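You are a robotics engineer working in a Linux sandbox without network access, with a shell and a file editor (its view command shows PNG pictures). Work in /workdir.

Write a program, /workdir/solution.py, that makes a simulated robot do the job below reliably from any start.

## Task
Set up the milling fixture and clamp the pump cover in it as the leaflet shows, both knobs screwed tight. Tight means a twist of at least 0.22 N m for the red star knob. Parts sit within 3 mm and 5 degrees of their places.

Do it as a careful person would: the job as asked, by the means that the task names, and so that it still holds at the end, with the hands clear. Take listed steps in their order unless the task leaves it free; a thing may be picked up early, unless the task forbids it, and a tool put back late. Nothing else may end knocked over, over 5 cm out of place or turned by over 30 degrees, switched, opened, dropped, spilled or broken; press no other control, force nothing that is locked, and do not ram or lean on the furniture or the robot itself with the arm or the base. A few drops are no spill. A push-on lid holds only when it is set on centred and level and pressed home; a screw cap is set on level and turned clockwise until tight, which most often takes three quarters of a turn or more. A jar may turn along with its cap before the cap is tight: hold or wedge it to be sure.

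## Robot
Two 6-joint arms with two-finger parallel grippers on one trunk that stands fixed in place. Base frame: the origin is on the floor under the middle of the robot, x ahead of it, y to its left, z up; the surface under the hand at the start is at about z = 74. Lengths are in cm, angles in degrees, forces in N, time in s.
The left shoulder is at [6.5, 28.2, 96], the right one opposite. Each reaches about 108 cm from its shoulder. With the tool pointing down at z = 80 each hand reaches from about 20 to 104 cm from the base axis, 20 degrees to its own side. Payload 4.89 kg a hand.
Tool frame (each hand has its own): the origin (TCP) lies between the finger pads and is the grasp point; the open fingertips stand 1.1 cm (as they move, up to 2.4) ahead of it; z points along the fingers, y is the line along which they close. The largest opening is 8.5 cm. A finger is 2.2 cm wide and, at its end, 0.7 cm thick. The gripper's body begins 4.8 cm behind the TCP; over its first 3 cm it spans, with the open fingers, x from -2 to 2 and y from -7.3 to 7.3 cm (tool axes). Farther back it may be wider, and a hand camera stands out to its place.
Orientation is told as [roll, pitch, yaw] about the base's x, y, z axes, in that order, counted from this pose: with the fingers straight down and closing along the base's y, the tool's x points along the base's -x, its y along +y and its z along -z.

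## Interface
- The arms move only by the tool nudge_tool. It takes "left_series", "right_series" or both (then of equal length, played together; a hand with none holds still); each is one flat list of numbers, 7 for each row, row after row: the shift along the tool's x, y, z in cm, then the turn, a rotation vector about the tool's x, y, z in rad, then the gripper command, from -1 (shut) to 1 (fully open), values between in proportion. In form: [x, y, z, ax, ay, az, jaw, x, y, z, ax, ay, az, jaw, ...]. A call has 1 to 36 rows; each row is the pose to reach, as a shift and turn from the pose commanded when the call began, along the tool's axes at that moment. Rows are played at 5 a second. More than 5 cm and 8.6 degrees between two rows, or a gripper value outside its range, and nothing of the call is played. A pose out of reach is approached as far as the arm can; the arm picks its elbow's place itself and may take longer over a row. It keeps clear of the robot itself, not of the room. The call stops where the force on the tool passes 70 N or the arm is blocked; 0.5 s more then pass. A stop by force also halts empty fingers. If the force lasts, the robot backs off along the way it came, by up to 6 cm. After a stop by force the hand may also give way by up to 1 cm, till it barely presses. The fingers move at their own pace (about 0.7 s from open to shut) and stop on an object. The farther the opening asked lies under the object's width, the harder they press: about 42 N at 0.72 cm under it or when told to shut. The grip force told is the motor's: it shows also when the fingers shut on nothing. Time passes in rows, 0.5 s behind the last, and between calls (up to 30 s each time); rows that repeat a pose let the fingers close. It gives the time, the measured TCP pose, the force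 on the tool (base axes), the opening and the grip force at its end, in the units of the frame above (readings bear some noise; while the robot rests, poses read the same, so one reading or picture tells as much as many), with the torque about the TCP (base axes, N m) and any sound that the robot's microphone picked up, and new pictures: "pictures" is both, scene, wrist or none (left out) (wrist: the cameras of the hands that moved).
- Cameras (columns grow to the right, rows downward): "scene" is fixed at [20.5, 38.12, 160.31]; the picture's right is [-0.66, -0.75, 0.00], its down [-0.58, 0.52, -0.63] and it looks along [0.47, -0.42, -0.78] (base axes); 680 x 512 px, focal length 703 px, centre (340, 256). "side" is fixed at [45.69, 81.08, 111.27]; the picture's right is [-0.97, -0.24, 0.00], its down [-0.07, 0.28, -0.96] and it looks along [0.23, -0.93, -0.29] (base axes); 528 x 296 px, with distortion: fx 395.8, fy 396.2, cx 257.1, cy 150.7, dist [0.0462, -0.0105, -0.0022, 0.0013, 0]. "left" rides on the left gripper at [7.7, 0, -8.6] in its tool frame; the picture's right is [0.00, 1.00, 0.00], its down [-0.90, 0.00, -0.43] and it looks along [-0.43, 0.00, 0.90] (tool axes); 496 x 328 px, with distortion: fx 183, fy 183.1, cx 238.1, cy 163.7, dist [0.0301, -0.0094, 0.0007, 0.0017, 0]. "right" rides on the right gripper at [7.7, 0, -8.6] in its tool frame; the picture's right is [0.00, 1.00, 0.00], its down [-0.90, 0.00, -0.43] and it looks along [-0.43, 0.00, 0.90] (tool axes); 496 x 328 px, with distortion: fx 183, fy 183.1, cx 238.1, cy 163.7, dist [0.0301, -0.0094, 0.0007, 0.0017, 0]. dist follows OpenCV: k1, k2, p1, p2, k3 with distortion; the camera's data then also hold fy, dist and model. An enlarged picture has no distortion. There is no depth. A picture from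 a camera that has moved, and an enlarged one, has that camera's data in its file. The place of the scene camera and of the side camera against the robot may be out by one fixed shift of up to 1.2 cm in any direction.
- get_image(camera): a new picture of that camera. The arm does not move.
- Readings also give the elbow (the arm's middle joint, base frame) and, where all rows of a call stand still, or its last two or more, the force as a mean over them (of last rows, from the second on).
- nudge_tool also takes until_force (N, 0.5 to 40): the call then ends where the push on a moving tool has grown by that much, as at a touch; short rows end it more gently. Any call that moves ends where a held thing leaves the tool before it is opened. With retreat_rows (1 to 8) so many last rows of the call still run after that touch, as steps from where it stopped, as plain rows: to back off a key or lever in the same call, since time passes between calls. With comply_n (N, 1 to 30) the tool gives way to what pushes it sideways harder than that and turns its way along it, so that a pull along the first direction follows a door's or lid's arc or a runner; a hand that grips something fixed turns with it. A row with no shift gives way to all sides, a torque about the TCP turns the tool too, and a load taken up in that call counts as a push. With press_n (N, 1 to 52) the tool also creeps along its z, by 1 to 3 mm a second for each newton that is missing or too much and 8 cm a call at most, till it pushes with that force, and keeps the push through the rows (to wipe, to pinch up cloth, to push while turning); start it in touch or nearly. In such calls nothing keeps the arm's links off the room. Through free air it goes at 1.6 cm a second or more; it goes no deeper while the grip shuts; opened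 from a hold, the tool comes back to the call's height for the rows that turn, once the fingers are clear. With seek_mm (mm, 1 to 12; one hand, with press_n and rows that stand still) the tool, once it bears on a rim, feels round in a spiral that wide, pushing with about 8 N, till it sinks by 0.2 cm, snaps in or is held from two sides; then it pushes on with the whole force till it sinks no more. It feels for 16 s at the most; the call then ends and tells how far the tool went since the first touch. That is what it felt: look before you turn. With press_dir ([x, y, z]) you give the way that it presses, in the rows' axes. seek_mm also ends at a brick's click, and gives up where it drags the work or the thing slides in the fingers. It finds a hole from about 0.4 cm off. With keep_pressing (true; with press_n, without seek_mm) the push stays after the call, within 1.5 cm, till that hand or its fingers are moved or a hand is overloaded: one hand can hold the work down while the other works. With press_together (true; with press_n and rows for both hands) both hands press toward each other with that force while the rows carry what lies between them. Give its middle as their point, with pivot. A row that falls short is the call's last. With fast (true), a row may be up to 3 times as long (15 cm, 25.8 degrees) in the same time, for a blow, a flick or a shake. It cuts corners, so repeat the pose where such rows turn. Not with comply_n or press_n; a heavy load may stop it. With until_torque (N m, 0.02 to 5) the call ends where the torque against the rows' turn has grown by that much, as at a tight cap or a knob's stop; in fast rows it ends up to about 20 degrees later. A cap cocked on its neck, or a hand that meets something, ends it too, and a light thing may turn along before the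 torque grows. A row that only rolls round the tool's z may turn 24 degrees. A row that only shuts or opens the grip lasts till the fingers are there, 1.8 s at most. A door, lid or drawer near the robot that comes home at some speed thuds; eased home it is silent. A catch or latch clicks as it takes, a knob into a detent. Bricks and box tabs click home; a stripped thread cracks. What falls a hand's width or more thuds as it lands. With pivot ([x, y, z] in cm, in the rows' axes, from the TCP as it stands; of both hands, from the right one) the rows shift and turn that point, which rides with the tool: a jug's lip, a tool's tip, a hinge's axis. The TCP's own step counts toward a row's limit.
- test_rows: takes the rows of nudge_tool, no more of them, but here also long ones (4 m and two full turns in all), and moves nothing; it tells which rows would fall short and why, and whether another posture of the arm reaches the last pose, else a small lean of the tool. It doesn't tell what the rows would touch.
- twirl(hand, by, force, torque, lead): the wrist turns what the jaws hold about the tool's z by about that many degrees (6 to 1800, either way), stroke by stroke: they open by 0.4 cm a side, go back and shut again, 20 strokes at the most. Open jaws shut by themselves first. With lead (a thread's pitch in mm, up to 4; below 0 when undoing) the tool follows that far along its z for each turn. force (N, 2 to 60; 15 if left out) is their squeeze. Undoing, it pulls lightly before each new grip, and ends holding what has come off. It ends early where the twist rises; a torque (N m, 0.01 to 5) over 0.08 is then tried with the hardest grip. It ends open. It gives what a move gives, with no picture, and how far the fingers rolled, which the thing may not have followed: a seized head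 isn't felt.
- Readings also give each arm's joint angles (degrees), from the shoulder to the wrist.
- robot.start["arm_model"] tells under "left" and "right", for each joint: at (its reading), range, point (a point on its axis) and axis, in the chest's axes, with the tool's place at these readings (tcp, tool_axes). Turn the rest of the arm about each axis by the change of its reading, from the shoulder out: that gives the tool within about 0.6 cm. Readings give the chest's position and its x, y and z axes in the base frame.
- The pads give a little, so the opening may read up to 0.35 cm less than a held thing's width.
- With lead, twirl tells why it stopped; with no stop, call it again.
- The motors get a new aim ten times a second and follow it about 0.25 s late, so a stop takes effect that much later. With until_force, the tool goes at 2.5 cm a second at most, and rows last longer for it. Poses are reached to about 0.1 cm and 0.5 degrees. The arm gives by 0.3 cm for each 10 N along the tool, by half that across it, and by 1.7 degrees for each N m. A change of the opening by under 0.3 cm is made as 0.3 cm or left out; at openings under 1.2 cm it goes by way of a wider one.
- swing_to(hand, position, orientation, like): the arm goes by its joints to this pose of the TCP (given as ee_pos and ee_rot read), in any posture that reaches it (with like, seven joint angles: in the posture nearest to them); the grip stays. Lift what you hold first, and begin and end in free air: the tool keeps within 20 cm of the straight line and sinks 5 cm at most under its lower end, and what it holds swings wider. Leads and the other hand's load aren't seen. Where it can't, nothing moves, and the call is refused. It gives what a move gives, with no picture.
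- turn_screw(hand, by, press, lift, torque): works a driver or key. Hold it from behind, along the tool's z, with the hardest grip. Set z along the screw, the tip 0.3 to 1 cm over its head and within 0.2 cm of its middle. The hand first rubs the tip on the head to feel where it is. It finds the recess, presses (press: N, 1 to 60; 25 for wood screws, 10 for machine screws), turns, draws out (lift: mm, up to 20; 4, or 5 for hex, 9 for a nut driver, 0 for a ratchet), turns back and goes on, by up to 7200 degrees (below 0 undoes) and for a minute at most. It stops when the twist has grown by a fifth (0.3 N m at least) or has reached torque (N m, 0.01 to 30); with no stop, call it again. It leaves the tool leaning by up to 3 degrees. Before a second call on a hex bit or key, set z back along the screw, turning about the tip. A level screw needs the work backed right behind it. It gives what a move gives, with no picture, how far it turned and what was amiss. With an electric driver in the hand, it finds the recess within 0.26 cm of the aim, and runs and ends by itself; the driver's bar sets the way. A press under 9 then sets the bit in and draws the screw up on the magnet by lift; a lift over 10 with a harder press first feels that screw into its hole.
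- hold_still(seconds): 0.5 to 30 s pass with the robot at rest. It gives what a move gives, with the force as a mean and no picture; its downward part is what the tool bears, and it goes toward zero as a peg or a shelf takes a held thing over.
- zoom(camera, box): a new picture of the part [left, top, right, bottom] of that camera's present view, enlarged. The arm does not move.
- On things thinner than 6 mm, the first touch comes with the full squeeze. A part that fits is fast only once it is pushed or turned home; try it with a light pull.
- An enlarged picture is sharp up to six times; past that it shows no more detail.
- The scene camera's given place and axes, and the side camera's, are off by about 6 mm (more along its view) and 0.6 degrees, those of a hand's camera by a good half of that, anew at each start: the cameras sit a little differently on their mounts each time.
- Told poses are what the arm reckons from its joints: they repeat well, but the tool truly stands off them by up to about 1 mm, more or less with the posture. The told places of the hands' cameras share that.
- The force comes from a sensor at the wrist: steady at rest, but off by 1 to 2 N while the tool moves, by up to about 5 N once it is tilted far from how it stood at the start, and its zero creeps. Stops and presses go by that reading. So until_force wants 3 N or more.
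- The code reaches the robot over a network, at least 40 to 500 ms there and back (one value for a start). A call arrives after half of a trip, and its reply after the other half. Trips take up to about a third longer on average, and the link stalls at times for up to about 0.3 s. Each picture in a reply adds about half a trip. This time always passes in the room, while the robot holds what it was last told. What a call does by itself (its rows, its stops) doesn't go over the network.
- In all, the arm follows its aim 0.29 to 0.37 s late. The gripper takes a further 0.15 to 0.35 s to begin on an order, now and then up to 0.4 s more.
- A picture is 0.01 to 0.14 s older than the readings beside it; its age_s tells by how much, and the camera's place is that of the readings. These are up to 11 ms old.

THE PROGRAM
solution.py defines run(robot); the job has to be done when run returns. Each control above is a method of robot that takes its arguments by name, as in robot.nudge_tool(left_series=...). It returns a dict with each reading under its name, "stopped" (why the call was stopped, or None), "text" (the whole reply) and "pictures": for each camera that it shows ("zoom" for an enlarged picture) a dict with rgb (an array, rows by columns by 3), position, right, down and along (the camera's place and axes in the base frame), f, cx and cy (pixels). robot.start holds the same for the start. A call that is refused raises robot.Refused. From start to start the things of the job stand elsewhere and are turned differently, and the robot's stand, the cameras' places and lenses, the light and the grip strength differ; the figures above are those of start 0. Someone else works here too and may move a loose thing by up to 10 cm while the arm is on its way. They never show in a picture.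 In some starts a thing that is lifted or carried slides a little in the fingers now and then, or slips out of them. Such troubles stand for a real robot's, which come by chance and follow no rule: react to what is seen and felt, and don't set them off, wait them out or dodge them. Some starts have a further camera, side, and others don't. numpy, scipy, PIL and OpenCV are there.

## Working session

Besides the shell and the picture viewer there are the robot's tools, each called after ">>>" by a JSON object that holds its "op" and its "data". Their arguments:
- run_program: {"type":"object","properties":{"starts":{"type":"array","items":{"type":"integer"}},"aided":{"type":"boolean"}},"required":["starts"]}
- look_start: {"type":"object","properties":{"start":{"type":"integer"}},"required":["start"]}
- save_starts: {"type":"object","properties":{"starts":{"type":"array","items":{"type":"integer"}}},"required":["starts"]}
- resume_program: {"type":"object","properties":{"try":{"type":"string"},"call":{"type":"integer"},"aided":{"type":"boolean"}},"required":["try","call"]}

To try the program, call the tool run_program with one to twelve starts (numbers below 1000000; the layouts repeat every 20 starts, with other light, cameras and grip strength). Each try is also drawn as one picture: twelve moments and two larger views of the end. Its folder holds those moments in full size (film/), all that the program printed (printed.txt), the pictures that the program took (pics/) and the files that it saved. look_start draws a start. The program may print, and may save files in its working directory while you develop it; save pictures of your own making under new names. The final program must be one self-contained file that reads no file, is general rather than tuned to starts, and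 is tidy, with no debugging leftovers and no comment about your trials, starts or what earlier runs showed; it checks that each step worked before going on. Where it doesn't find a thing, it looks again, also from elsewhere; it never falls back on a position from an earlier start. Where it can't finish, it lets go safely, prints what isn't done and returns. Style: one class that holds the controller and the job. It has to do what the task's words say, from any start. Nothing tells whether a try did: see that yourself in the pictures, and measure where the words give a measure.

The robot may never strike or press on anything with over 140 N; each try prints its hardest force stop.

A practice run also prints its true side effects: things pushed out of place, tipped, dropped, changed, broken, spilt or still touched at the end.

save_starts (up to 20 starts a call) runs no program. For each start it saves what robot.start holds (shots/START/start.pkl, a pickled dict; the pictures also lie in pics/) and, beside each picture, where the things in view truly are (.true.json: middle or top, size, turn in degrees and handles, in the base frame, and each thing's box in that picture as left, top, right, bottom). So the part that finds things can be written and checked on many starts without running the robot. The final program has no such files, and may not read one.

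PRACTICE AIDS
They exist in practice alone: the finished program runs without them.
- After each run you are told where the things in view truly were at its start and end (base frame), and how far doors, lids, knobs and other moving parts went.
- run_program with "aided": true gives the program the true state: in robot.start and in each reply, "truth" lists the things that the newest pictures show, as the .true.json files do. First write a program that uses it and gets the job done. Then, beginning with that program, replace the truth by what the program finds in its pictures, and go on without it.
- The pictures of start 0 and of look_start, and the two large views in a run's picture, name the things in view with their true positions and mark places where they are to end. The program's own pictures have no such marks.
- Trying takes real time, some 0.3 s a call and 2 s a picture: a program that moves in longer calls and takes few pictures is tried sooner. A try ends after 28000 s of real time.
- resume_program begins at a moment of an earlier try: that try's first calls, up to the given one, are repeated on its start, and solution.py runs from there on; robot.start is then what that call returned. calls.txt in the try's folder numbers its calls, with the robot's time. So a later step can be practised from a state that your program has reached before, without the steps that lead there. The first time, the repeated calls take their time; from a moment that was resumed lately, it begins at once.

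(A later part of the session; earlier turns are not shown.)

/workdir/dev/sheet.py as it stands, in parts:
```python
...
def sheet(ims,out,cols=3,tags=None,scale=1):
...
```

```bash
cd /workdir; cat dev/e8.py; cat /tmp/ba.py; cat dev/sheet.py
```

```text
def run(robot):
    d=Dev2(robot)
    P0=robot.start['pictures']
    mount={}
    for h in('left','right'):
        R=d.rot(h); p=P0[h]
        mount[h]=(R.T@(p['position']-d.pos(h)),R.T@np.stack([p['right'],p['down'],p['along']],1))
    def shot(h,tag,P=None,k=2.,box=None,**extra):
        if box is None:
            R=d.rot(h); c=d.pos(h)+R@mount[h][0]; M=R@mount[h][1]; q=M.T@(np.array(P)-c)
            u,v=183*q[0]/q[2]+238,183*q[1]/q[2]+164; w,hh=248/k,164/k
            u=np.clip(u,w,496-w); v=np.clip(v,hh,328-hh); box=[u-w,v-hh,u+w,v+hh]
        r=robot.zoom(camera=h,box=[int(round(b)) for b in box])
        d.log.append(dict(tag=tag,cam=h,pic=r['pictures']['zoom'],truth=r.get('truth'),last={k:v for k,v in d.last.items() if k not in('pictures','text')},**extra))
        return r.get('truth') or []
    st=d.th('stand')[0]['centre']; C=np.array([round(st[0])+.5,st[1]-28,77.2])
    d.move('right',[C[0]-9,-42,104]); d.move('left',[C[0]-9,42,104])
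    G={'rest':(2.4,1.5,4),'heel':(1.8,2.2,3.4),'larg':(2,1.5,3.8),'smal':(2,1.5,3.8),'alum':(5,.25,1.7),'stra':(2.4,.2,2.2),'thic':(2.3,.15,4.5),'red ':(3.3,.9,3.5)}
    ev=open('events.txt','w')
    for h,s in(('left',1),('right',-1)):
        for k,(off,rpy) in enumerate((((-3,0,13),(0,0,0)),((0,0,12),(0,0,90)),((0,0,12),(0,0,-90)),((0,0,13),(0,25,0)),((-6,0,12),(0,-20,0)))):
            if k==2: d.move(h,C+off,down(0))
            d.move(h,C+off,rot_of(rpy),hold=2,width=8.5); shot(h,'cal',C+(0,0,0) if k not in(1,2) else C+(0,-3*(1 if k==1 else -1),0),1.8)
        d.move(h,C+[0,0,14],down(0))
        T=[t for t in d.truth if t['centre'][1]*s>0 and t['name'][:4] in G and not t['tilt']]
        for t in T:
            c=np.array(t['centre']); w,gz,k=G[t['name'][:4]]; nm=t['name']
            yaw=0
            if w==5 or 'strap' in nm: yaw=(t['yaw']+90)%180-90
            elif 'knob' in nm: yaw=(t['yaw']+18)%36-18
            elif abs(c[0]-C[0])<9: yaw=90
            def near(T):
                T=[x for x in T if x['name']==nm]
                return min(T,key=lambda x:np.linalg.norm(np.array(x['centre'])-d.pos(h))) if T else None
            d.move(h,[c[0],c[1],90],down(yaw),width=w+1.4)
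            z=74+gz+tip(w)
            d.move(h,[c[0],c[1],z],step=2); d.move(h,width=0,hold=0)
            if d.last[h+'_gripper_width']<w-.3:
                print('MISSED',nm,t['centre'],d.last['t'],near(shot(h,'missed',box=[0,0,496,328])),file=ev); d.move(h,[c[0],c[1],90],width=w+1.4); continue
            rel0=d.rot(h).T@(c-d.pos(h)); ok=True
            for tag,P,y in(('lift',[c[0],c[1],90],yaw),('plate',C+[0,0,12.5],90 if yaw>0 else -90),('back',[c[0],c[1],90],yaw)):
                d.move(h,P,down(y),step=4,hold=2)
                if d.last['stopped'] or d.last[h+'_gripper_width']<w-.3:
                    print('LOST',nm,tag,d.last['t'],d.last['stopped'],d.pos(h),d.last[h+'_gripper_width'],[x for x in d.last['text'].split('\n') if not x.startswith(('left','right','chest'))],file=ev)
                    d.sync(h); d.last=robot.hold_still(seconds=2)
                    print('   ',t['centre'],near(shot(h,'lost',box=[0,0,496,328])),file=ev); ok=False; break
                if tag!='back':
                    x=near(shot(h,'held '+nm,d.pos(h)-[0,0,z-c[2]],k,rel0=rel0))
                    if x:
                        rel=d.rot(h).T@(np.array(x['centre'])-d.pos(h))
                        if np.abs(rel-rel0).max()>.17 or x['tilt']>1: print('SLID',nm,tag,d.last['t'],(rel-rel0).round(2),x['tilt'],d.last[h+'_gripper_width'],file=ev)
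            if ok:
                d.move(h,[c[0],c[1],z+1.2],step=3); d.move(h,[c[0],c[1],z-.2],step=.2,until_force=4,hold=0,free=False)
                if abs(d.pos(h)[2]-z)>.15: print('  down',nm,d.pos(h)[2]-z,file=ev)
                d.move(h,width=w+1.4,hold=1)
            d.move(h,[*d.pos(h)[:2],90],width=w+1.4,hold=0)
        d.move(h,[C[0]-9,s*42,104],down(0))
    ev.close()
    d.save()
import sys,pickle,numpy as np,cv2
sys.path.insert(0,'dev')
from base import *
from scipy.optimize import least_squares
from scipy.ndimage import map_coordinates
L=[l for l in pickle.load(open('runs/004_start0/log.pkl','rb')) if l['tag']=='plate']
def ray(pic,uv):
    uv=np.asarray(uv,float); return pic['along']+((uv[...,0:1]-pic['cx'])*pic['right']+(uv[...,1:2]-pic['cy'])*pic['down'])/pic['f']
def onz(pic,uv,z):
    r=ray(pic,uv); return pic['position']+r*((z-pic['position'][2])/r[...,2:3])
obs=[]
for i,l in enumerate(L):
    pic=l['pic']; g=pic['rgb'].mean(2).astype(np.float32)
    bg=cv2.medianBlur(g.astype(np.uint8),61).astype(np.float32)
    m=((g<bg*0.7)&(bg>90)).astype(np.uint8)
    cs,_=cv2.findContours(m,cv2.RETR_EXTERNAL,cv2.CHAIN_APPROX_NONE)
    out=[]
    for c in cs:
        if len(c)<20: continue
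        P=onz(pic,c[:,0].astype(float),78)[:,:2]
        (x,y),(a,b),_=cv2.fitEllipse((P*100).astype(np.float32))
        if 130<a<200 and 130<b<200:
            c0=np.array([x,y])/100
            t=np.linspace(0,2*np.pi,48,endpoint=False); rr=np.linspace(0.66,1.05,40)
            Q=np.stack([c0[0]+np.cos(t)[:,None]*rr,c0[1]+np.sin(t)[:,None]*rr,np.full((48,40),78.)],-1)
            uv=proj(pic,Q); v=map_coordinates(g,[uv[...,1],uv[...,0]],order=1)
            dv=np.gradient(v,axis=1); k=dv.argmax(1)
            w=np.clip(dv-0.5*dv.max(1,keepdims=True),0,None)*(abs(np.arange(40)-k[:,None])<7)
            r=(w*rr).sum(1)/w.sum(1)
            E=proj(pic,np.stack([c0[0]+np.cos(t)*r,c0[1]+np.sin(t)*r,np.full(48,78.)],-1))
            out.append(c0.round(2)); obs.append((i,c0,E))
    print(i,l['cam'],[tuple(map(float,o)) for o in sorted(out,key=lambda o:o[1])])
ys=np.array([-7.9,-1.9,1.1,5.1,8.3,14.2])
H0=np.array([[72.5,-6.9],[72.5,-.5],[73.3,2.7],[71.7,6.9],[72.5,10.3],[72.5,16.6]])
def cam(pic,x):
    M=np.stack([pic['right'],pic['down'],pic['along']],1); M2=M@Rot.from_rotvec(x[3:6]).as_matrix()
    return dict(pic,position=pic['position']+M@x[:3],right=M2[:,0],down=M2[:,1],along=M2[:,2])
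for hand in('left','right'):
    O=[(i,int(np.argmin(abs(H0[:,1]-c[1]))),E) for i,c,E in obs if L[i]['cam']==hand and np.linalg.norm(H0-c,axis=1).min()<1.2]
    def res(x,ret=False):
        out=[]
        for i,k,E in O:
            P=onz(cam(L[i]["pic"],x),E,77.2)[:,:2]-x[8+2*k:10+2*k]
            r=np.linalg.norm(P,axis=1)-x[7]; out.append(r)
            if ret: print(i,k,(P.mean(0)*10).round(2),end=';')
        return np.concatenate(out)
    x0=np.r_[np.zeros(6),78,.85,H0.ravel()]
    s=least_squares(res,x0,loss='soft_l1',f_scale=.02)
    x=s.x; print(hand,x[:3].round(3),np.degrees(x[3:6]).round(2),'z',x[6],'r',x[7],'rms',np.median(abs(s.fun)))
    Hh=x[8:].reshape(6,2); print(Hh.round(3), (Hh-Hh.mean(0)).round(3)); res(x,True); print()
    pickle.dump(x,open(f'/tmp/cal_{hand}.pkl','wb'))
import pickle,sys,numpy as np
from PIL import Image,ImageDraw
def sheet(ims,out,cols=3,tags=None,scale=1):
    ims=[Image.fromarray(i) if isinstance(i,np.ndarray) else i for i in ims]
    if scale!=1: ims=[i.resize((int(i.width*scale),int(i.height*scale)),Image.LANCZOS) for i in ims]
    w=max(i.width for i in ims);h=max(i.height for i in ims)
    W=Image.new('RGB',(w*cols,h*((len(ims)+cols-1)//cols)))
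    for k,i in enumerate(ims):
        i=i.copy()
        if tags: ImageDraw.Draw(i).text((3,3),str(tags[k]),fill='yellow')
        W.paste(i,((k%cols)*w,(k//cols)*h))
    W.save(out)
if __name__=='__main__':
    L=pickle.load(open(sys.argv[1],'rb'))
    a,b=int(sys.argv[2]),int(sys.argv[3])
    sheet([l['pic']['rgb'] for l in L[a:b]],'/tmp/s.png',int(sys.argv[4]) if len(sys.argv)>4 else 3,[f"{a+i} {l['tag']} f={l['pic']['f']}" for i,l in enumerate(L[a:b])],float(sys.argv[5]) if len(sys.argv)>5 else 1)
```

View /workdir/start0/pics/000_scene.png

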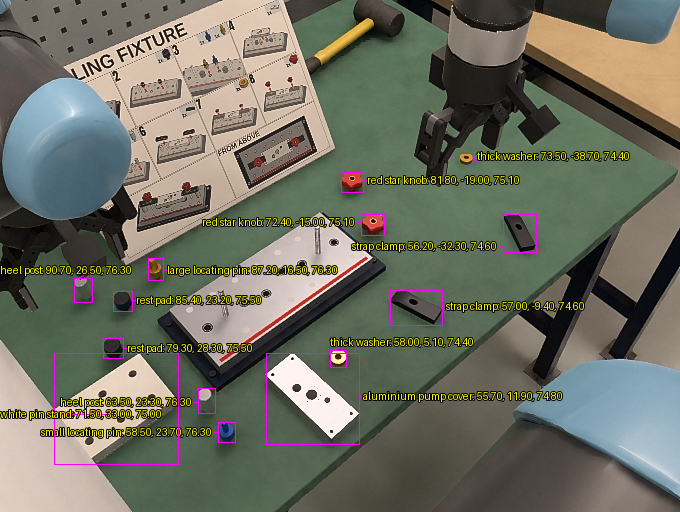

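```bash
cd /workdir; python3 -c "
import pickle
L=pickle.load(open('runs/009_start7/log.pkl','rb'))
for i,l in enumerate(L): print(i,l['tag'],l['cam'],round(l['pic']['f']),end=' | ')
print(); print(L[3]['truth']); print(L[3]['pic'].keys()); print(L[3]['last'].keys())
"; python3 dev/sheet.py runs/009_start7/log.pkl 0 12 3 1; cat dev/e7.py
```

```text
0 over left 184 | 1 over right 184 | 2 survey left 331 | 3 survey left 331 | 4 survey left 331 | 5 survey left 331 | 6 cal left 328 | 7 cal left 329 | 8 cal left 329 | 9 cal left 329 | 10 cal left 327 | 11 survey right 331 | 12 survey right 331 | 13 survey right 331 | 14 survey right 331 | 15 cal right 328 | 16 cal right 329 | 17 cal right 329 | 18 cal right 329 | 19 cal right 328 | 20 hover rest pad left 455 | 21 close rest pad left 901 | 22 hover heel post left 452 | 23 close heel post left 901 | 24 hover rest pad left 455 | 25 close rest pad left 901 | 26 hover heel post left 455 | 27 close heel post left 901 | 28 hover large locating pin left 455 | 29 close large locating pin left 901 | 30 hover small locating pin left 452 | 31 close small locating pin left 915 | 32 hover white pin stand left 452 | 33 hover aluminium pump cover right 455 | 34 close aluminium pump cover right 400 | 35 hover strap clamp right 455 | 36 close strap clamp right 596 | 37 hover thick washer right 455 | 38 close thick washer right 901 | 39 hover strap clamp right 452 | 40 close strap clamp right 602 | 41 hover thick washer right 455 | 42 close thick washer right 901 | 43 hover red star knob right 455 | 44 close red star knob right 900 | 45 hover red star knob right 455 | 46 close red star knob right 915 | 
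[{'name': 'rest pad', 'centre': [62.6, 34.7, 75.5], 'size': [2.4, 2.4, 3.0], 'yaw': 160.0, 'tilt': 0, 'foot_top_z': [74.0, 77.0]}, {'name': 'heel post', 'centre': [44.7, 8.5, 76.3], 'size': [1.8, 1.8, 4.6], 'yaw': -126.0, 'tilt': 0, 'foot_top_z': [74.0, 78.6]}, {'name': 'rest pad', 'centre': [76.1, 11.7, 75.5], 'size': [2.4, 2.4, 3.0], 'yaw': -97.0, 'tilt': 0, 'foot_top_z': [74.0, 77.0]}, {'name': 'heel post', 'centre': [55.5, 11.3, 76.3], 'size': [1.8, 1.8, 4.6], 'yaw': 176.0, 'tilt': 0, 'foot_top_z': [74.0, 78.6]}, {'name': 'large locating pin', 'centre': [63.1, 8.1, 75.2], 'size': [2.0, 2.0, 4.6], 'yaw': -4.0, 'tilt': 75, 'foot_top_z': [73.4, 76.9]}, {'name': 'small locating pin', 'centre': [50.2, 32.0, 76.3], 'size': [2.0, 2.0, 4.6], 'yaw': 175.0, 'tilt': 0, 'foot_top_z': [74.0, 78.6]}, {'name': 'aluminium pump cover', 'centre': [45.8, -3.7, 74.8], 'size': [13.0, 5.0, 1.6], 'yaw': 134.0, 'tilt': 0, 'foot_top_z': [74.0, 75.6]}, {'name': 'strap clamp', 'centre': [74.1, -31.0, 74.6], 'size': [7.5, 2.4, 1.2], 'yaw': 164.0, 'tilt': 0, 'foot_top_z': [74.0, 75.2]}, {'name': 'thick washer', 'centre': [46.7, -26.9, 74.4], 'size': [2.3, 2.3, 0.8], 'yaw': -72.0, 'tilt': 0, 'foot_top_z': [74.0, 74.8]}, {'name': 'strap clamp', 'centre': [72.5, -40.2, 74.6], 'size': [7.5, 2.4, 1.2], 'yaw': -21.0, 'tilt': 0, 'foot_top_z': [74.0, 75.2]}, {'name': 'thick washer', 'centre': [45.7, -40.4, 74.4], 'size': [2.3, 2.3, 0.8], 'yaw': 23.0, 'tilt': 0, 'foot_top_z': [74.0, 74.8]}, {'name': 'red star knob', 'centre': [58.2, -33.7, 75.1], 'size': [3.5, 3.3, 2.3], 'yaw': -24.0, 'tilt': 0, 'foot_top_z': [74.0, 76.3]}, {'name': 'red star knob', 'centre': [65.0, -41.4, 75.1], 'size': [3.5, 3.3, 2.3], 'yaw': -89.0, 'tilt': 0, 'foot_top_z': [74.0, 76.3]}, {'name': 'white pin stand', 'centre': [61.5, 18.0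, 75.0], 'size': [14.0, 9.2, 2.1], 'yaw': -90.0, 'tilt': 0, 'foot_top_z': [74.0, 76.1]}, {'name': 'parts bin', 'centre': [102.0, 42.0, 80.2], 'size': [15.0, 23.5, 12.5], 'yaw': -90.0, 'tilt': 0, 'foot_top_z': [74.0, 86.5], 'handles': [[90.5, 42.0, 80.5]]}]
dict_keys(['position', 'right', 'down', 'along', 'f', 'cx', 'cy', 'age_s', 'rgb'])
dict_keys(['stopped', 't', 'left_ee_pos', 'left_ee_rot', 'left_wrist_force', 'left_mean force', 'left_ft_torque', 'left_gripper_width', 'left_finger_force', 'left_joint angles', 'left_elbow', 'right_ee_pos', 'right_ee_rot', 'right_wrist_force', 'right_mean force', 'right_ft_torque', 'right_gripper_width', 'right_finger_force', 'right_joint angles', 'right_elbow', "left joints allow a turn about the tool's z of", 'chest position', 'chest axes', 'truth'])
def run(robot):
    d=Dev2(robot)
    P0=robot.start['pictures']
    mount={}
    for h in('left','right'):
        R=d.rot(h); p=P0[h]
        mount[h]=(R.T@(p['position']-d.pos(h)),R.T@np.stack([p['right'],p['down'],p['along']],1))
    def shot(h,tag,P=None,k=2.,box=None):
        if box is None:
            R=d.rot(h); c=d.pos(h)+R@mount[h][0]; M=R@mount[h][1]; q=M.T@(np.array(P)-c)
            u,v=183*q[0]/q[2]+238,183*q[1]/q[2]+164; w,hh=248/k,164/k
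            u=np.clip(u,w,496-w); v=np.clip(v,hh,328-hh); box=[u-w,v-hh,u+w,v+hh]
        r=robot.zoom(camera=h,box=[int(round(b)) for b in box])
        d.log.append(dict(tag=tag,cam=h,pic=r['pictures']['zoom'],truth=r.get('truth'),last={k:v for k,v in d.last.items() if k not in('pictures','text')}))
        return r.get('truth') or []
    st=d.th('stand')[0]['centre']; C=np.array([round(st[0])+.5,st[1]-28,77.2])
    d.move('right',[58,-26,108]); d.move('left',[58,22,108],hold=2)
    for h in('left','right'): shot(h,'over',box=[0,0,496,328])
    for h,s in(('left',1),('right',-1)):
        for dx,y in((-9,38),(12,38),(12,14),(-9,14)):
            d.move(h,[C[0]+dx,s*y,104],down(0),hold=2); shot(h,'survey',box=[100,0,376,182])
        for k,(off,rpy) in enumerate((((-3,0,13),(0,0,0)),((0,0,12),(0,0,90)),((0,0,12),(0,0,-90)),((0,0,13),(0,25,0)),((-6,0,12),(0,-20,0)))):
            if k==2: d.move(h,C+off,down(0))
            d.move(h,C+off,rot_of(rpy),hold=2); shot(h,'cal',C+(0,0,0) if k not in(1,2) else C+(0,-3*(1 if k==1 else -1),0),1.8)
        d.move(h,[C[0]-9,s*42,104],down(0))
    for h,s in(('left',1),('right',-1)):
        T=[t for t in d.truth if t['centre'][1]*s>0 and t['name']!='leaflet']
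        for t in T:
            c=np.array(t['centre']); yaw=float(np.random.uniform(-90,90)) if c[0]<C[0]+8 else 0
            if np.hypot(c[0]-6,c[1]-42*s)>90: continue
            d.move(h,[c[0],c[1],92],down(0),width=max(t['size'][:2])+1.6 if t['size'][0]<4 else 4 if 'strap' in t['name'] else 6.6,hold=2)
            shot(h,'hover '+t['name'],c,2.5)
            if 'stand' in t['name']: continue
            d.move(h,[c[0],c[1],max(t['foot_top_z'][1]+3.4,81.5) if abs(c[0]-C[0])>9 or abs(c[1]-C[1])>17 else 86],down(yaw),hold=2)
            shot(h,'close '+t['name'],c,5 if t['size'][0]<4 else 3.3 if 'strap' in t['name'] else 2.2)
            d.move(h,[c[0],c[1],92],hold=0)
        d.move(h,[C[0]-9,s*42,104],down(0))
    d.save()
```

View /tmp/s.png

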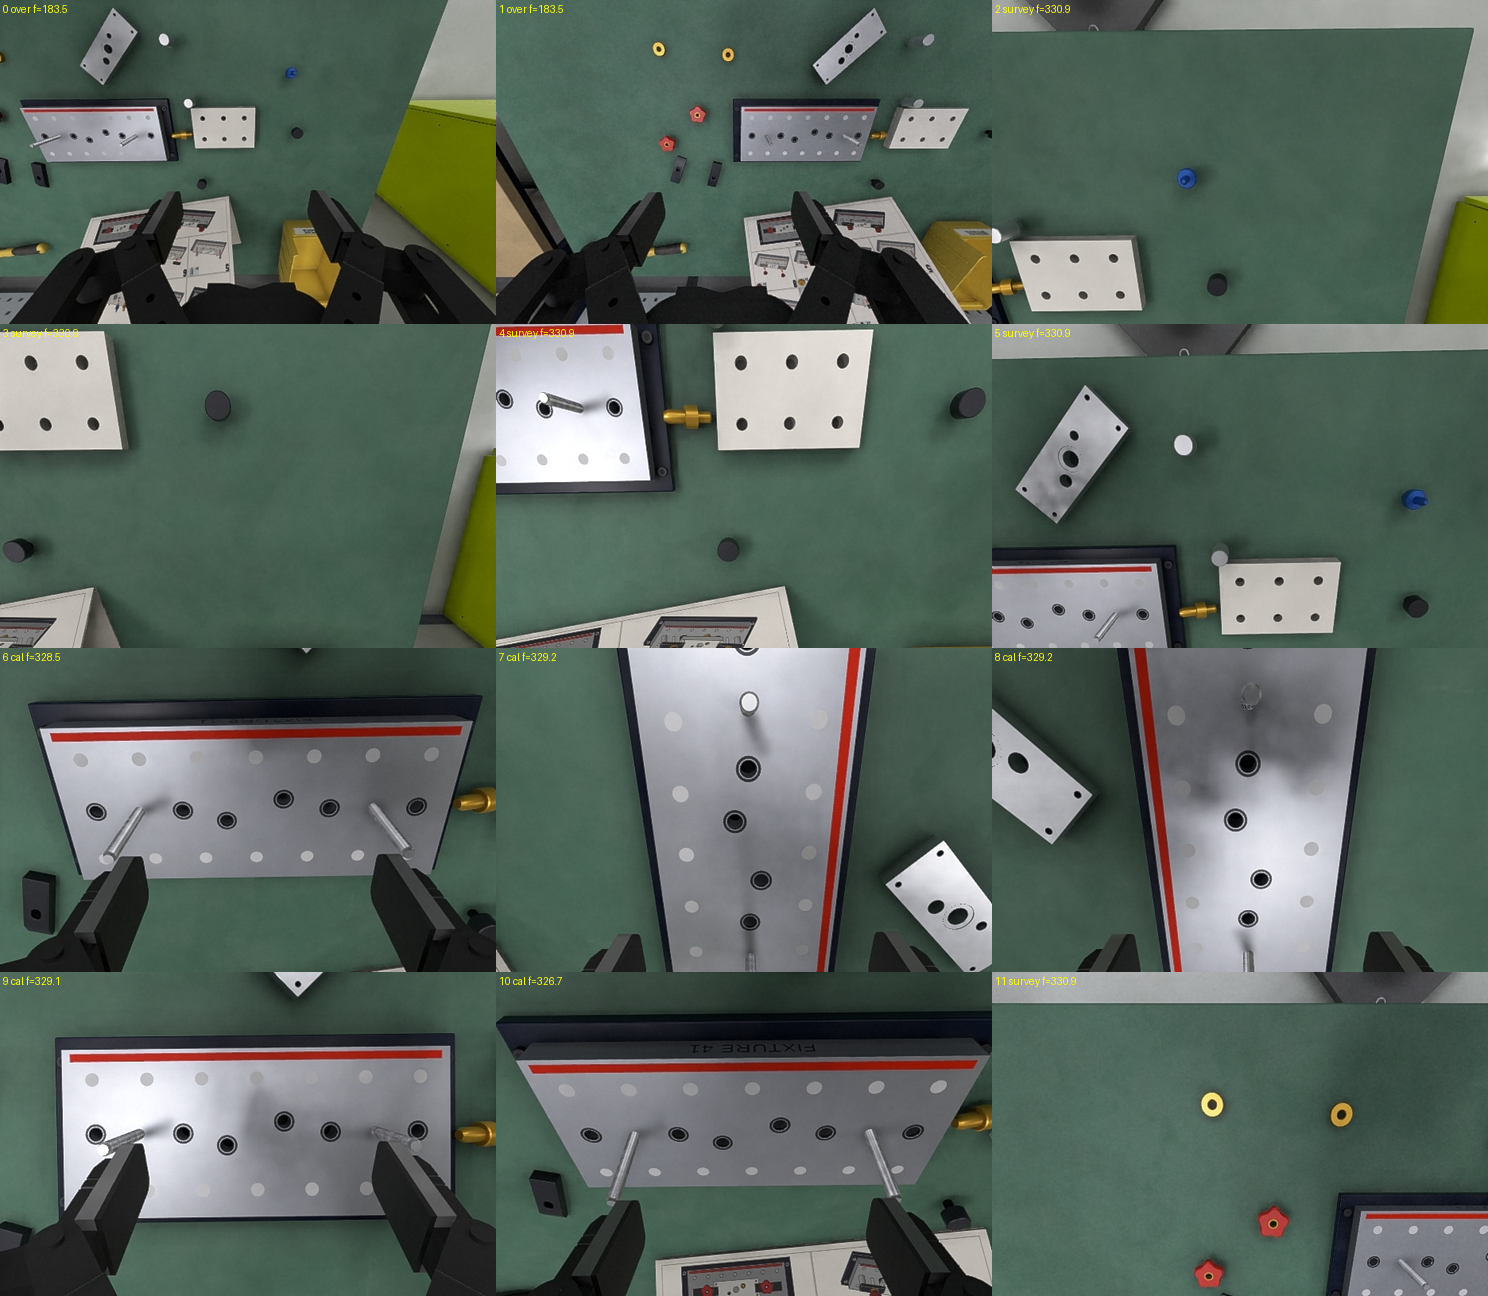

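```bash
cd /workdir; python3 dev/sheet.py runs/009_start7/log.pkl 20 47 5 0.65; cp /tmp/s.png /tmp/s1.png; python3 -c "
import pickle
L=pickle.load(open('runs/010_start13/log.pkl','rb'))
for i,l in enumerate(L): print(i,l['tag'],l['cam'],round(l['pic']['f']),end=' | ')
"; python3 dev/sheet.py runs/010_start13/log.pkl 5 40 6 0.55
```

```text
0 cal left 328 | 1 cal left 329 | 2 cal left 329 | 3 cal left 329 | 4 cal left 328 | 5 held rest pad left 728 | 6 held rest pad left 728 | 7 held heel post left 622 | 8 held heel post left 622 | 9 held rest pad left 728 | 10 held rest pad left 728 | 11 held heel post left 622 | 12 held heel post left 622 | 13 held large locating pin left 695 | 14 held large locating pin left 695 | 15 held small locating pin left 695 | 16 held small locating pin left 695 | 17 held aluminium pump cover left 311 | 18 held aluminium pump cover left 311 | 19 cal right 328 | 20 cal right 329 | 21 cal right 329 | 22 cal right 329 | 23 cal right 328 | 24 held strap clamp right 402 | 25 held strap clamp right 402 | 26 held thick washer right 818 | 27 held thick washer right 818 | 28 held strap clamp right 402 | 29 held strap clamp right 402 | 30 held thick washer right 818 | 31 held thick washer right 818 | 32 held red star knob right 635 | 33 held red star knob right 635 | 34 held red star knob right 635 | 35 held red star knob right 635 | 
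```

View /tmp/s1.png

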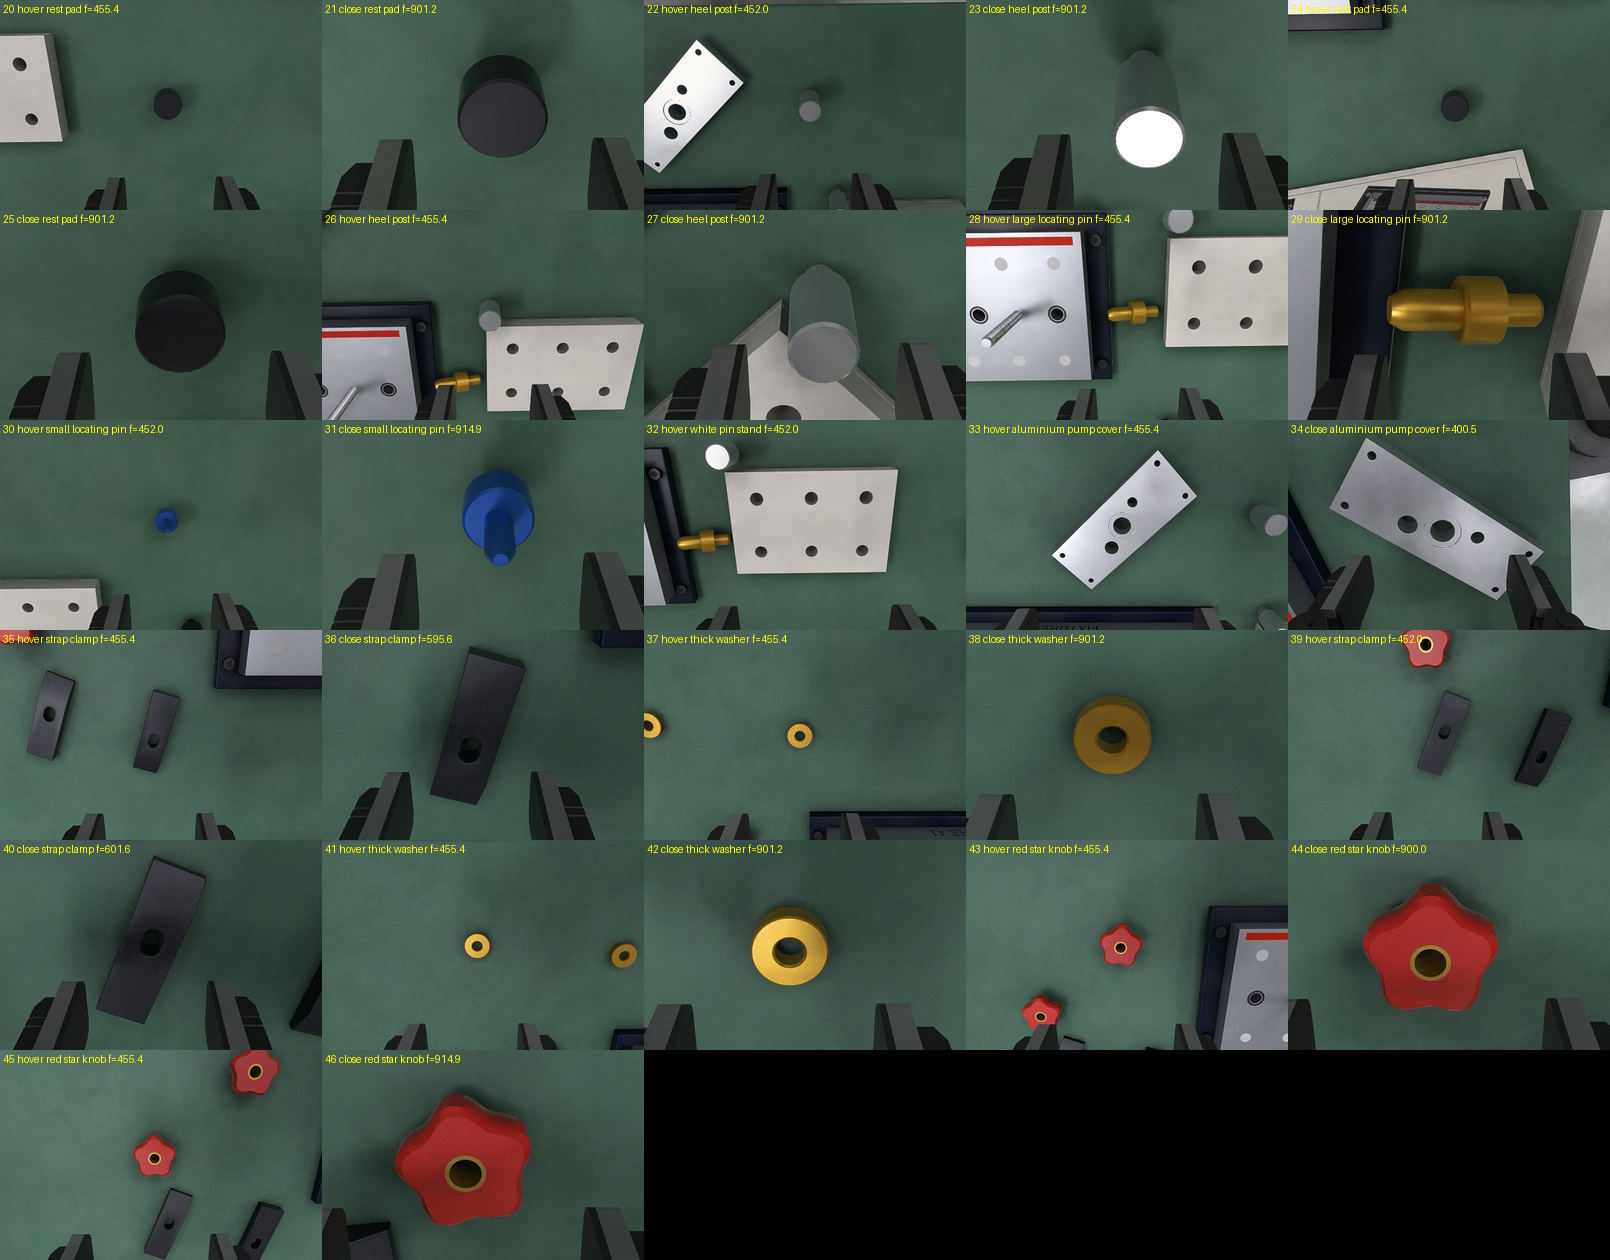

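View /tmp/s.png

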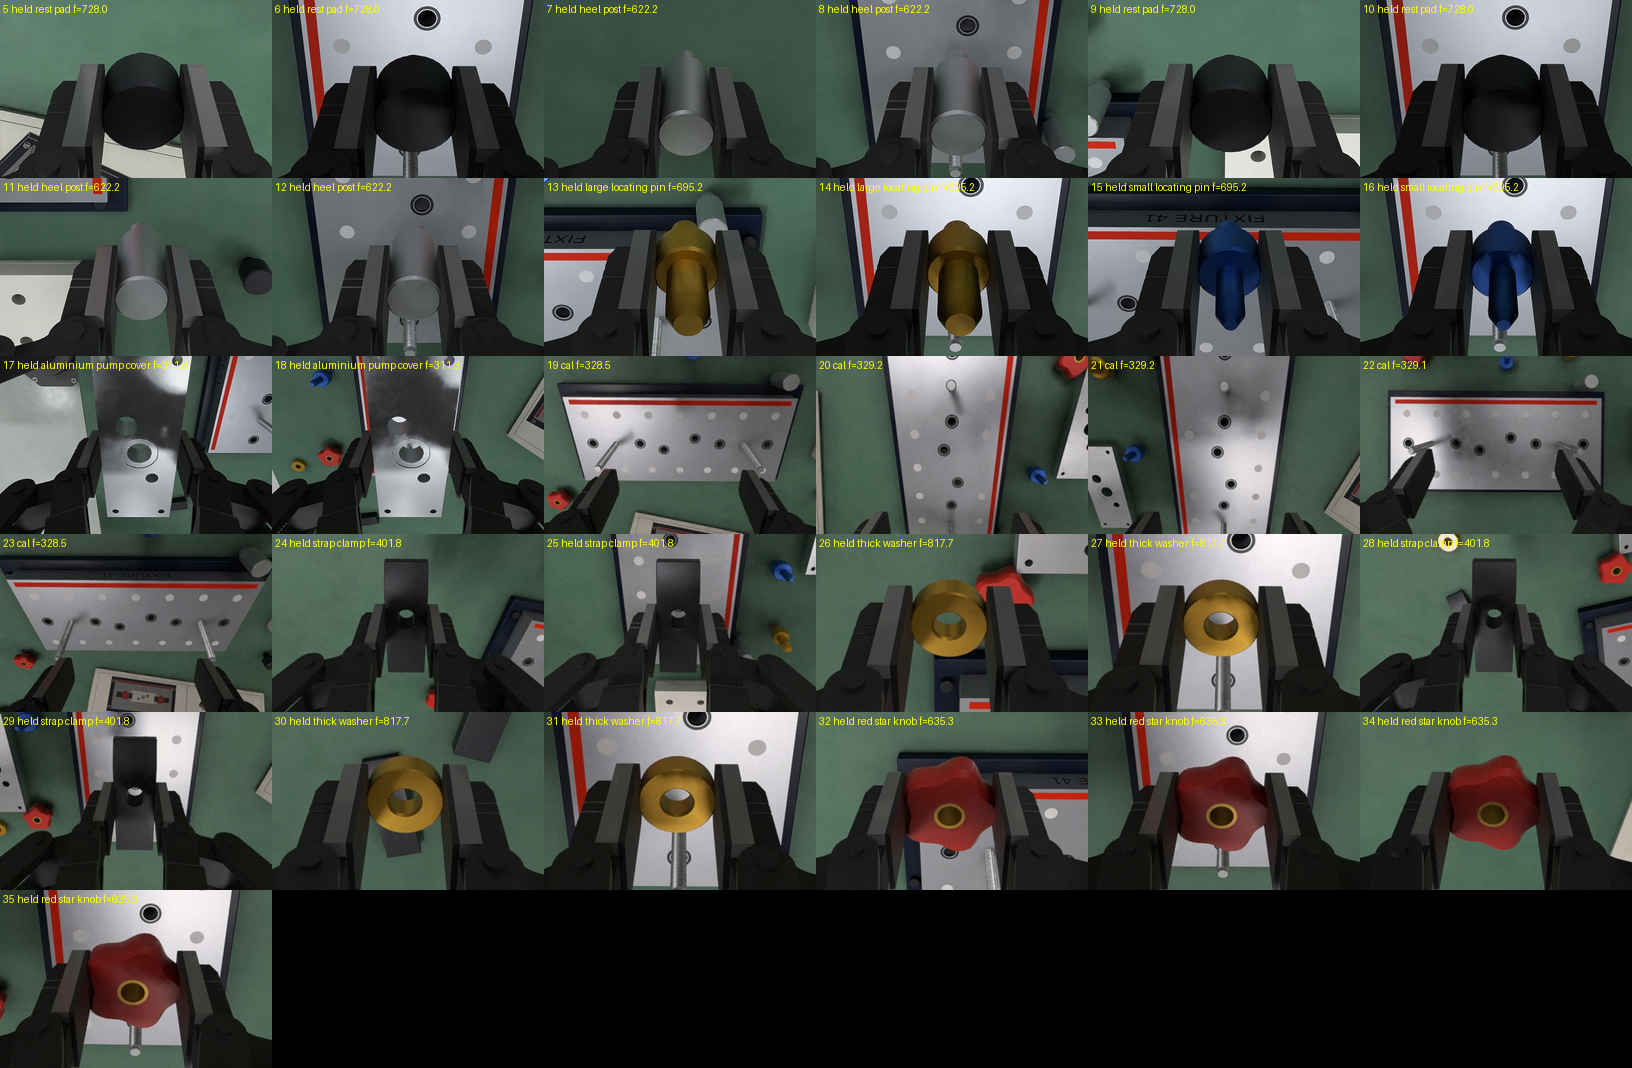

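```bash
cd /workdir; python3 -c "
import pickle,sys
sys.path.insert(0,'dev')
from sheet import sheet
L=pickle.load(open('runs/003_start0/log.pkl','rb'))
for i,l in enumerate(L): print(i,l['tag'],l['cam'],round(l['pic']['f']),end=' | ')
S=[(i,l) for i,l in enumerate(L) if l['cam'] in('side','scene')]
sheet([l['pic']['rgb'] for i,l in S],'/tmp/s.png',4,[f'{i} {l[\"tag\"]}' for i,l in S],.7)
"; ls runs/002_start0 runs/002_start0/pics runs/010_start8 | head -60; cat runs/010_start8/calls.txt | head -20; ls runs/010_start8/pics | head -5
```

```text
0 plate left 401 | 1 rest pad side 3090 | 2 heel post side 2874 | 3 rest pad side 2848 | 4 heel post side 3012 | 5 large locating pin side 3356 | 6 small locating pin side 2807 | 7 aluminium pump cover side 3257 | 8 strap clamp side 4897 | 9 thick washer side 5358 | 10 strap clamp side 4106 | 11 thick washer side 3550 | 12 red star knob side 4690 | 13 red star knob side 4448 | 14  scene 4195 | 15  scene 4392 | 16  scene 4599 | 17 rest pad left 1165 | 18 heel post left 838 | 19 rest pad left 1143 | 20 heel post left 838 | 21 large locating pin left 849 | 22 small locating pin left 838 | 23 aluminium pump cover left 400 | 24 strap clamp right 647 | 25 thick washer right 1416 | 26 strap clamp right 640 | 27 thick washer left 1413 | 28 red star knob right 1080 | 29 red star knob right 1080 | runs/002_start0:
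calls.txt
film
film.png
pics
printed.txt
solution.py

runs/002_start0/pics:
000_left.json
000_left.png
000_right.json
000_right.png
000_scene.json
000_scene.png
000_side.json
000_side.png
001_zoom.json
001_zoom.png
002_zoom.json
002_zoom.png
003_zoom.json
003_zoom.png
004_zoom.json
004_zoom.png
005_zoom.json
005_zoom.png
006_zoom.json
006_zoom.png

runs/010_start8:
calls.txt
events.txt
film
film.png
log.pkl
pics
printed.txt
solution.py
1 1.4 s nudge_tool
2 3.5 s nudge_tool
3 7.2 s nudge_tool
4 7.3 s zoom
5 10.9 s nudge_tool
6 11.0 s zoom
7 14.3 s nudge_tool
8 17.8 s nudge_tool
9 17.9 s zoom
10 21.1 s nudge_tool
11 21.2 s zoom
12 23.7 s nudge_tool
13 23.8 s zoom
14 25.4 s nudge_tool
15 28.1 s nudge_tool
16 30.5 s nudge_tool
17 32.2 s nudge_tool
18 32.3 s zoom
19 34.1 s nudge_tool
20 37.4 s nudge_tool
000_left.json
000_left.png
000_right.json
000_right.png
000_scene.json
```

View /tmp/s.png

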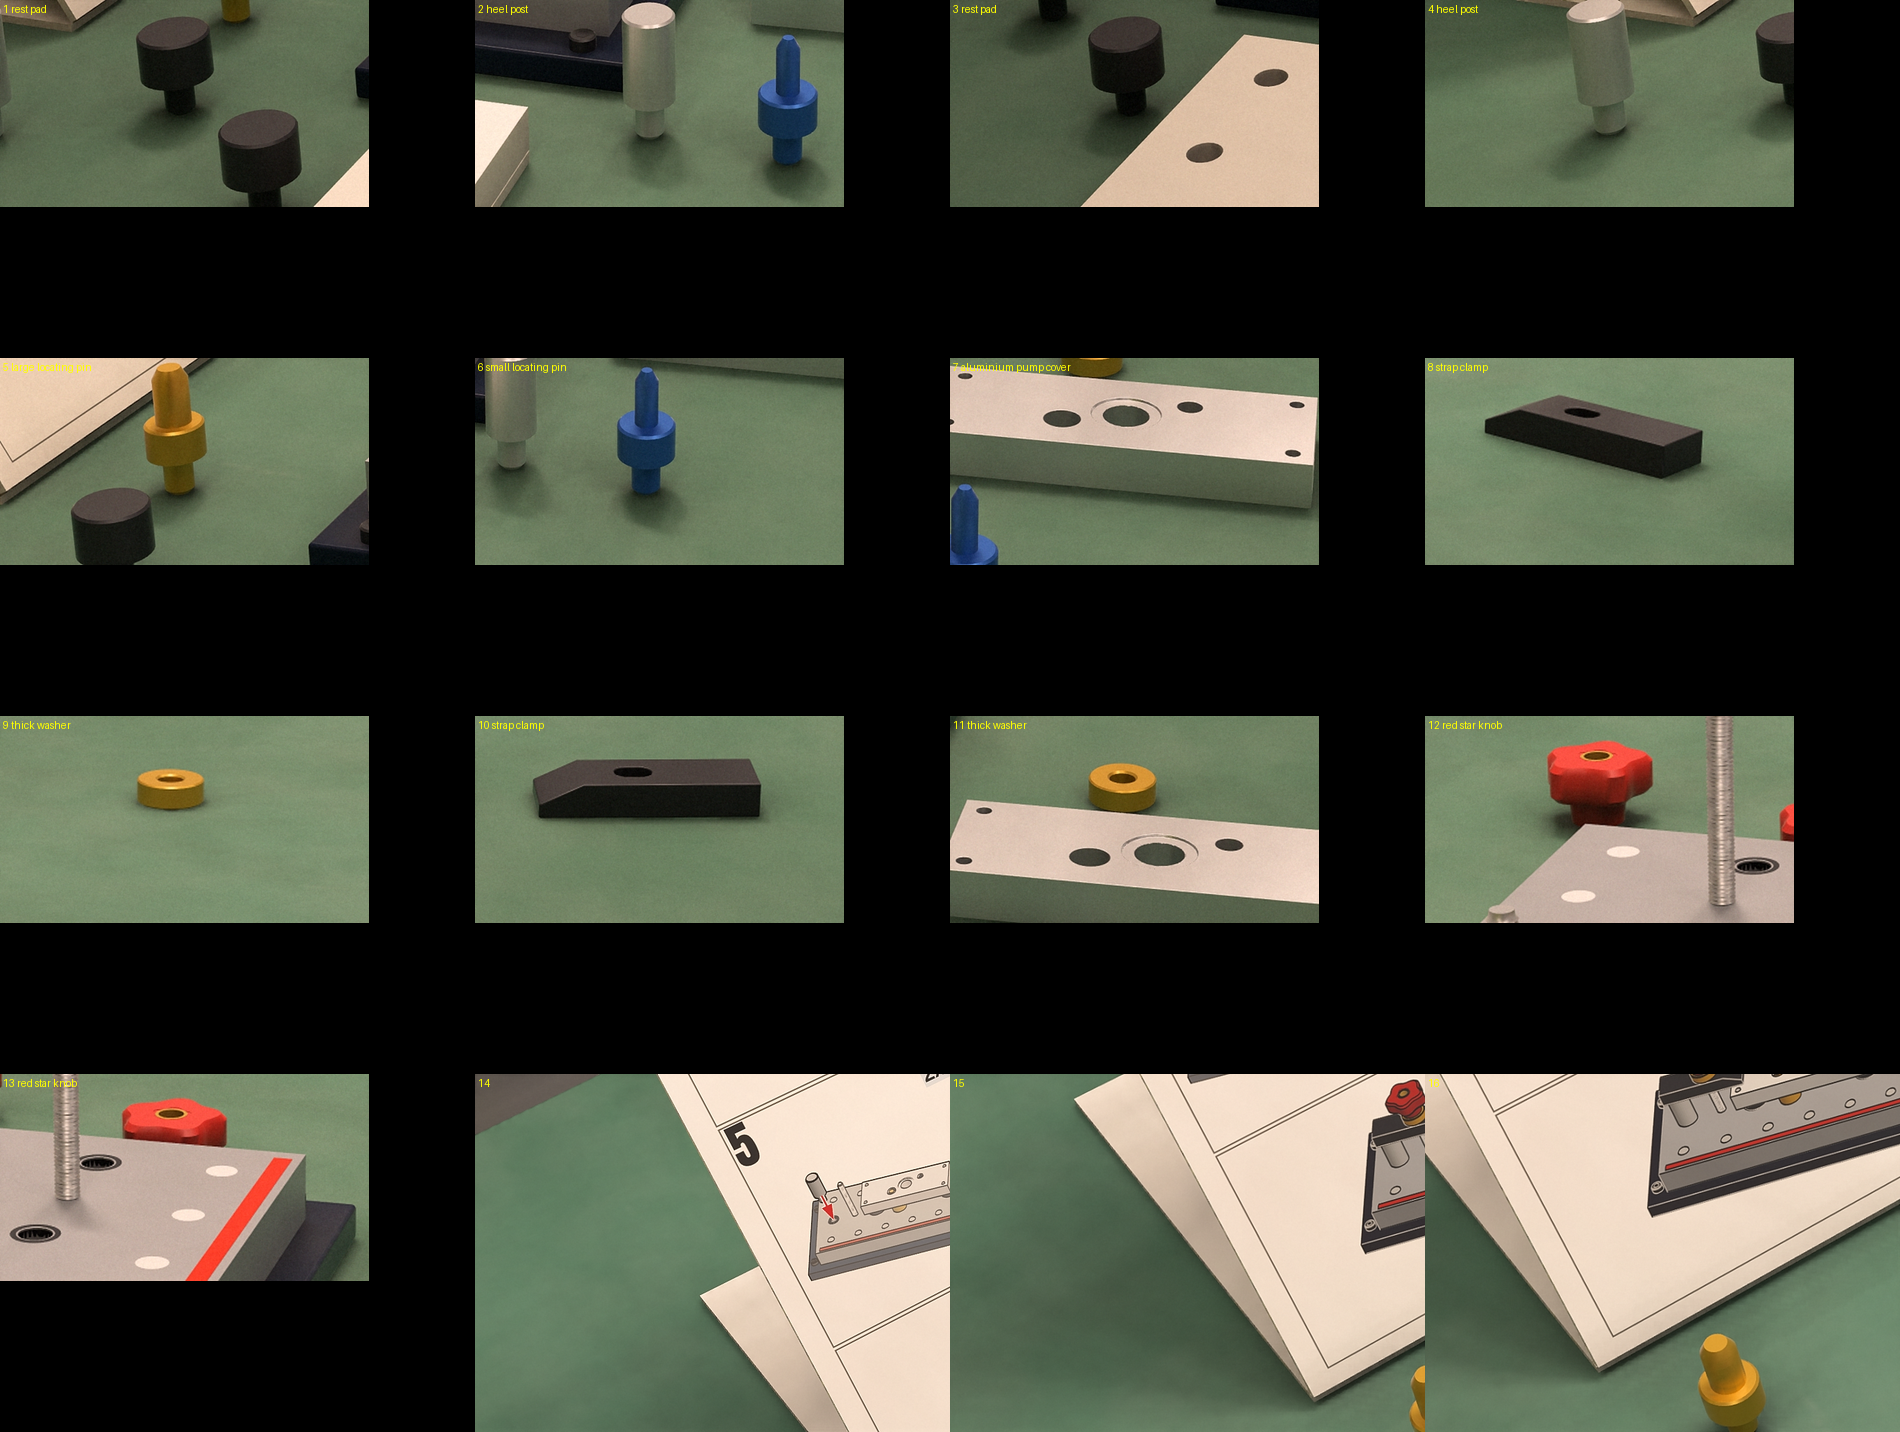

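```bash
cd /workdir; python3 -c "
import sys
sys.path.insert(0,'dev')
from sheet import sheet
from PIL import Image
ims=[Image.open(f'runs/002_start0/pics/00{i}_zoom.png').convert('RGB') for i in range(1,7)]
sheet(ims,'/tmp/s.png',3,list(range(1,7)),.8)
"; cat runs/002_start0/pics/001_zoom.json; cat runs/002_start0/pics/000_left.json
```

```text
{"position": [20.5, 38.12, 160.31], "right": [-0.6624, -0.7491, 0.0], "down": [-0.5826, 0.5152, -0.6286], "along": [0.4709, -0.4164, -0.7777], "f": 1333.8, "cx": 605.5, "cy": 485.5, "age_s": 0.028}{"position": [59.27, 30.86, 116.5], "right": [-0.0001, 1.0, 0.0008], "down": [0.9026, -0.0003, 0.4305], "along": [0.4305, 0.0008, -0.9026], "f": 183.0, "cx": 238.1, "cy": 163.7, "fy": 183.1, "dist": [0.0301, -0.0094, 0.0007, 0.0017, 0], "model": "radial", "age_s": 0.046}
```

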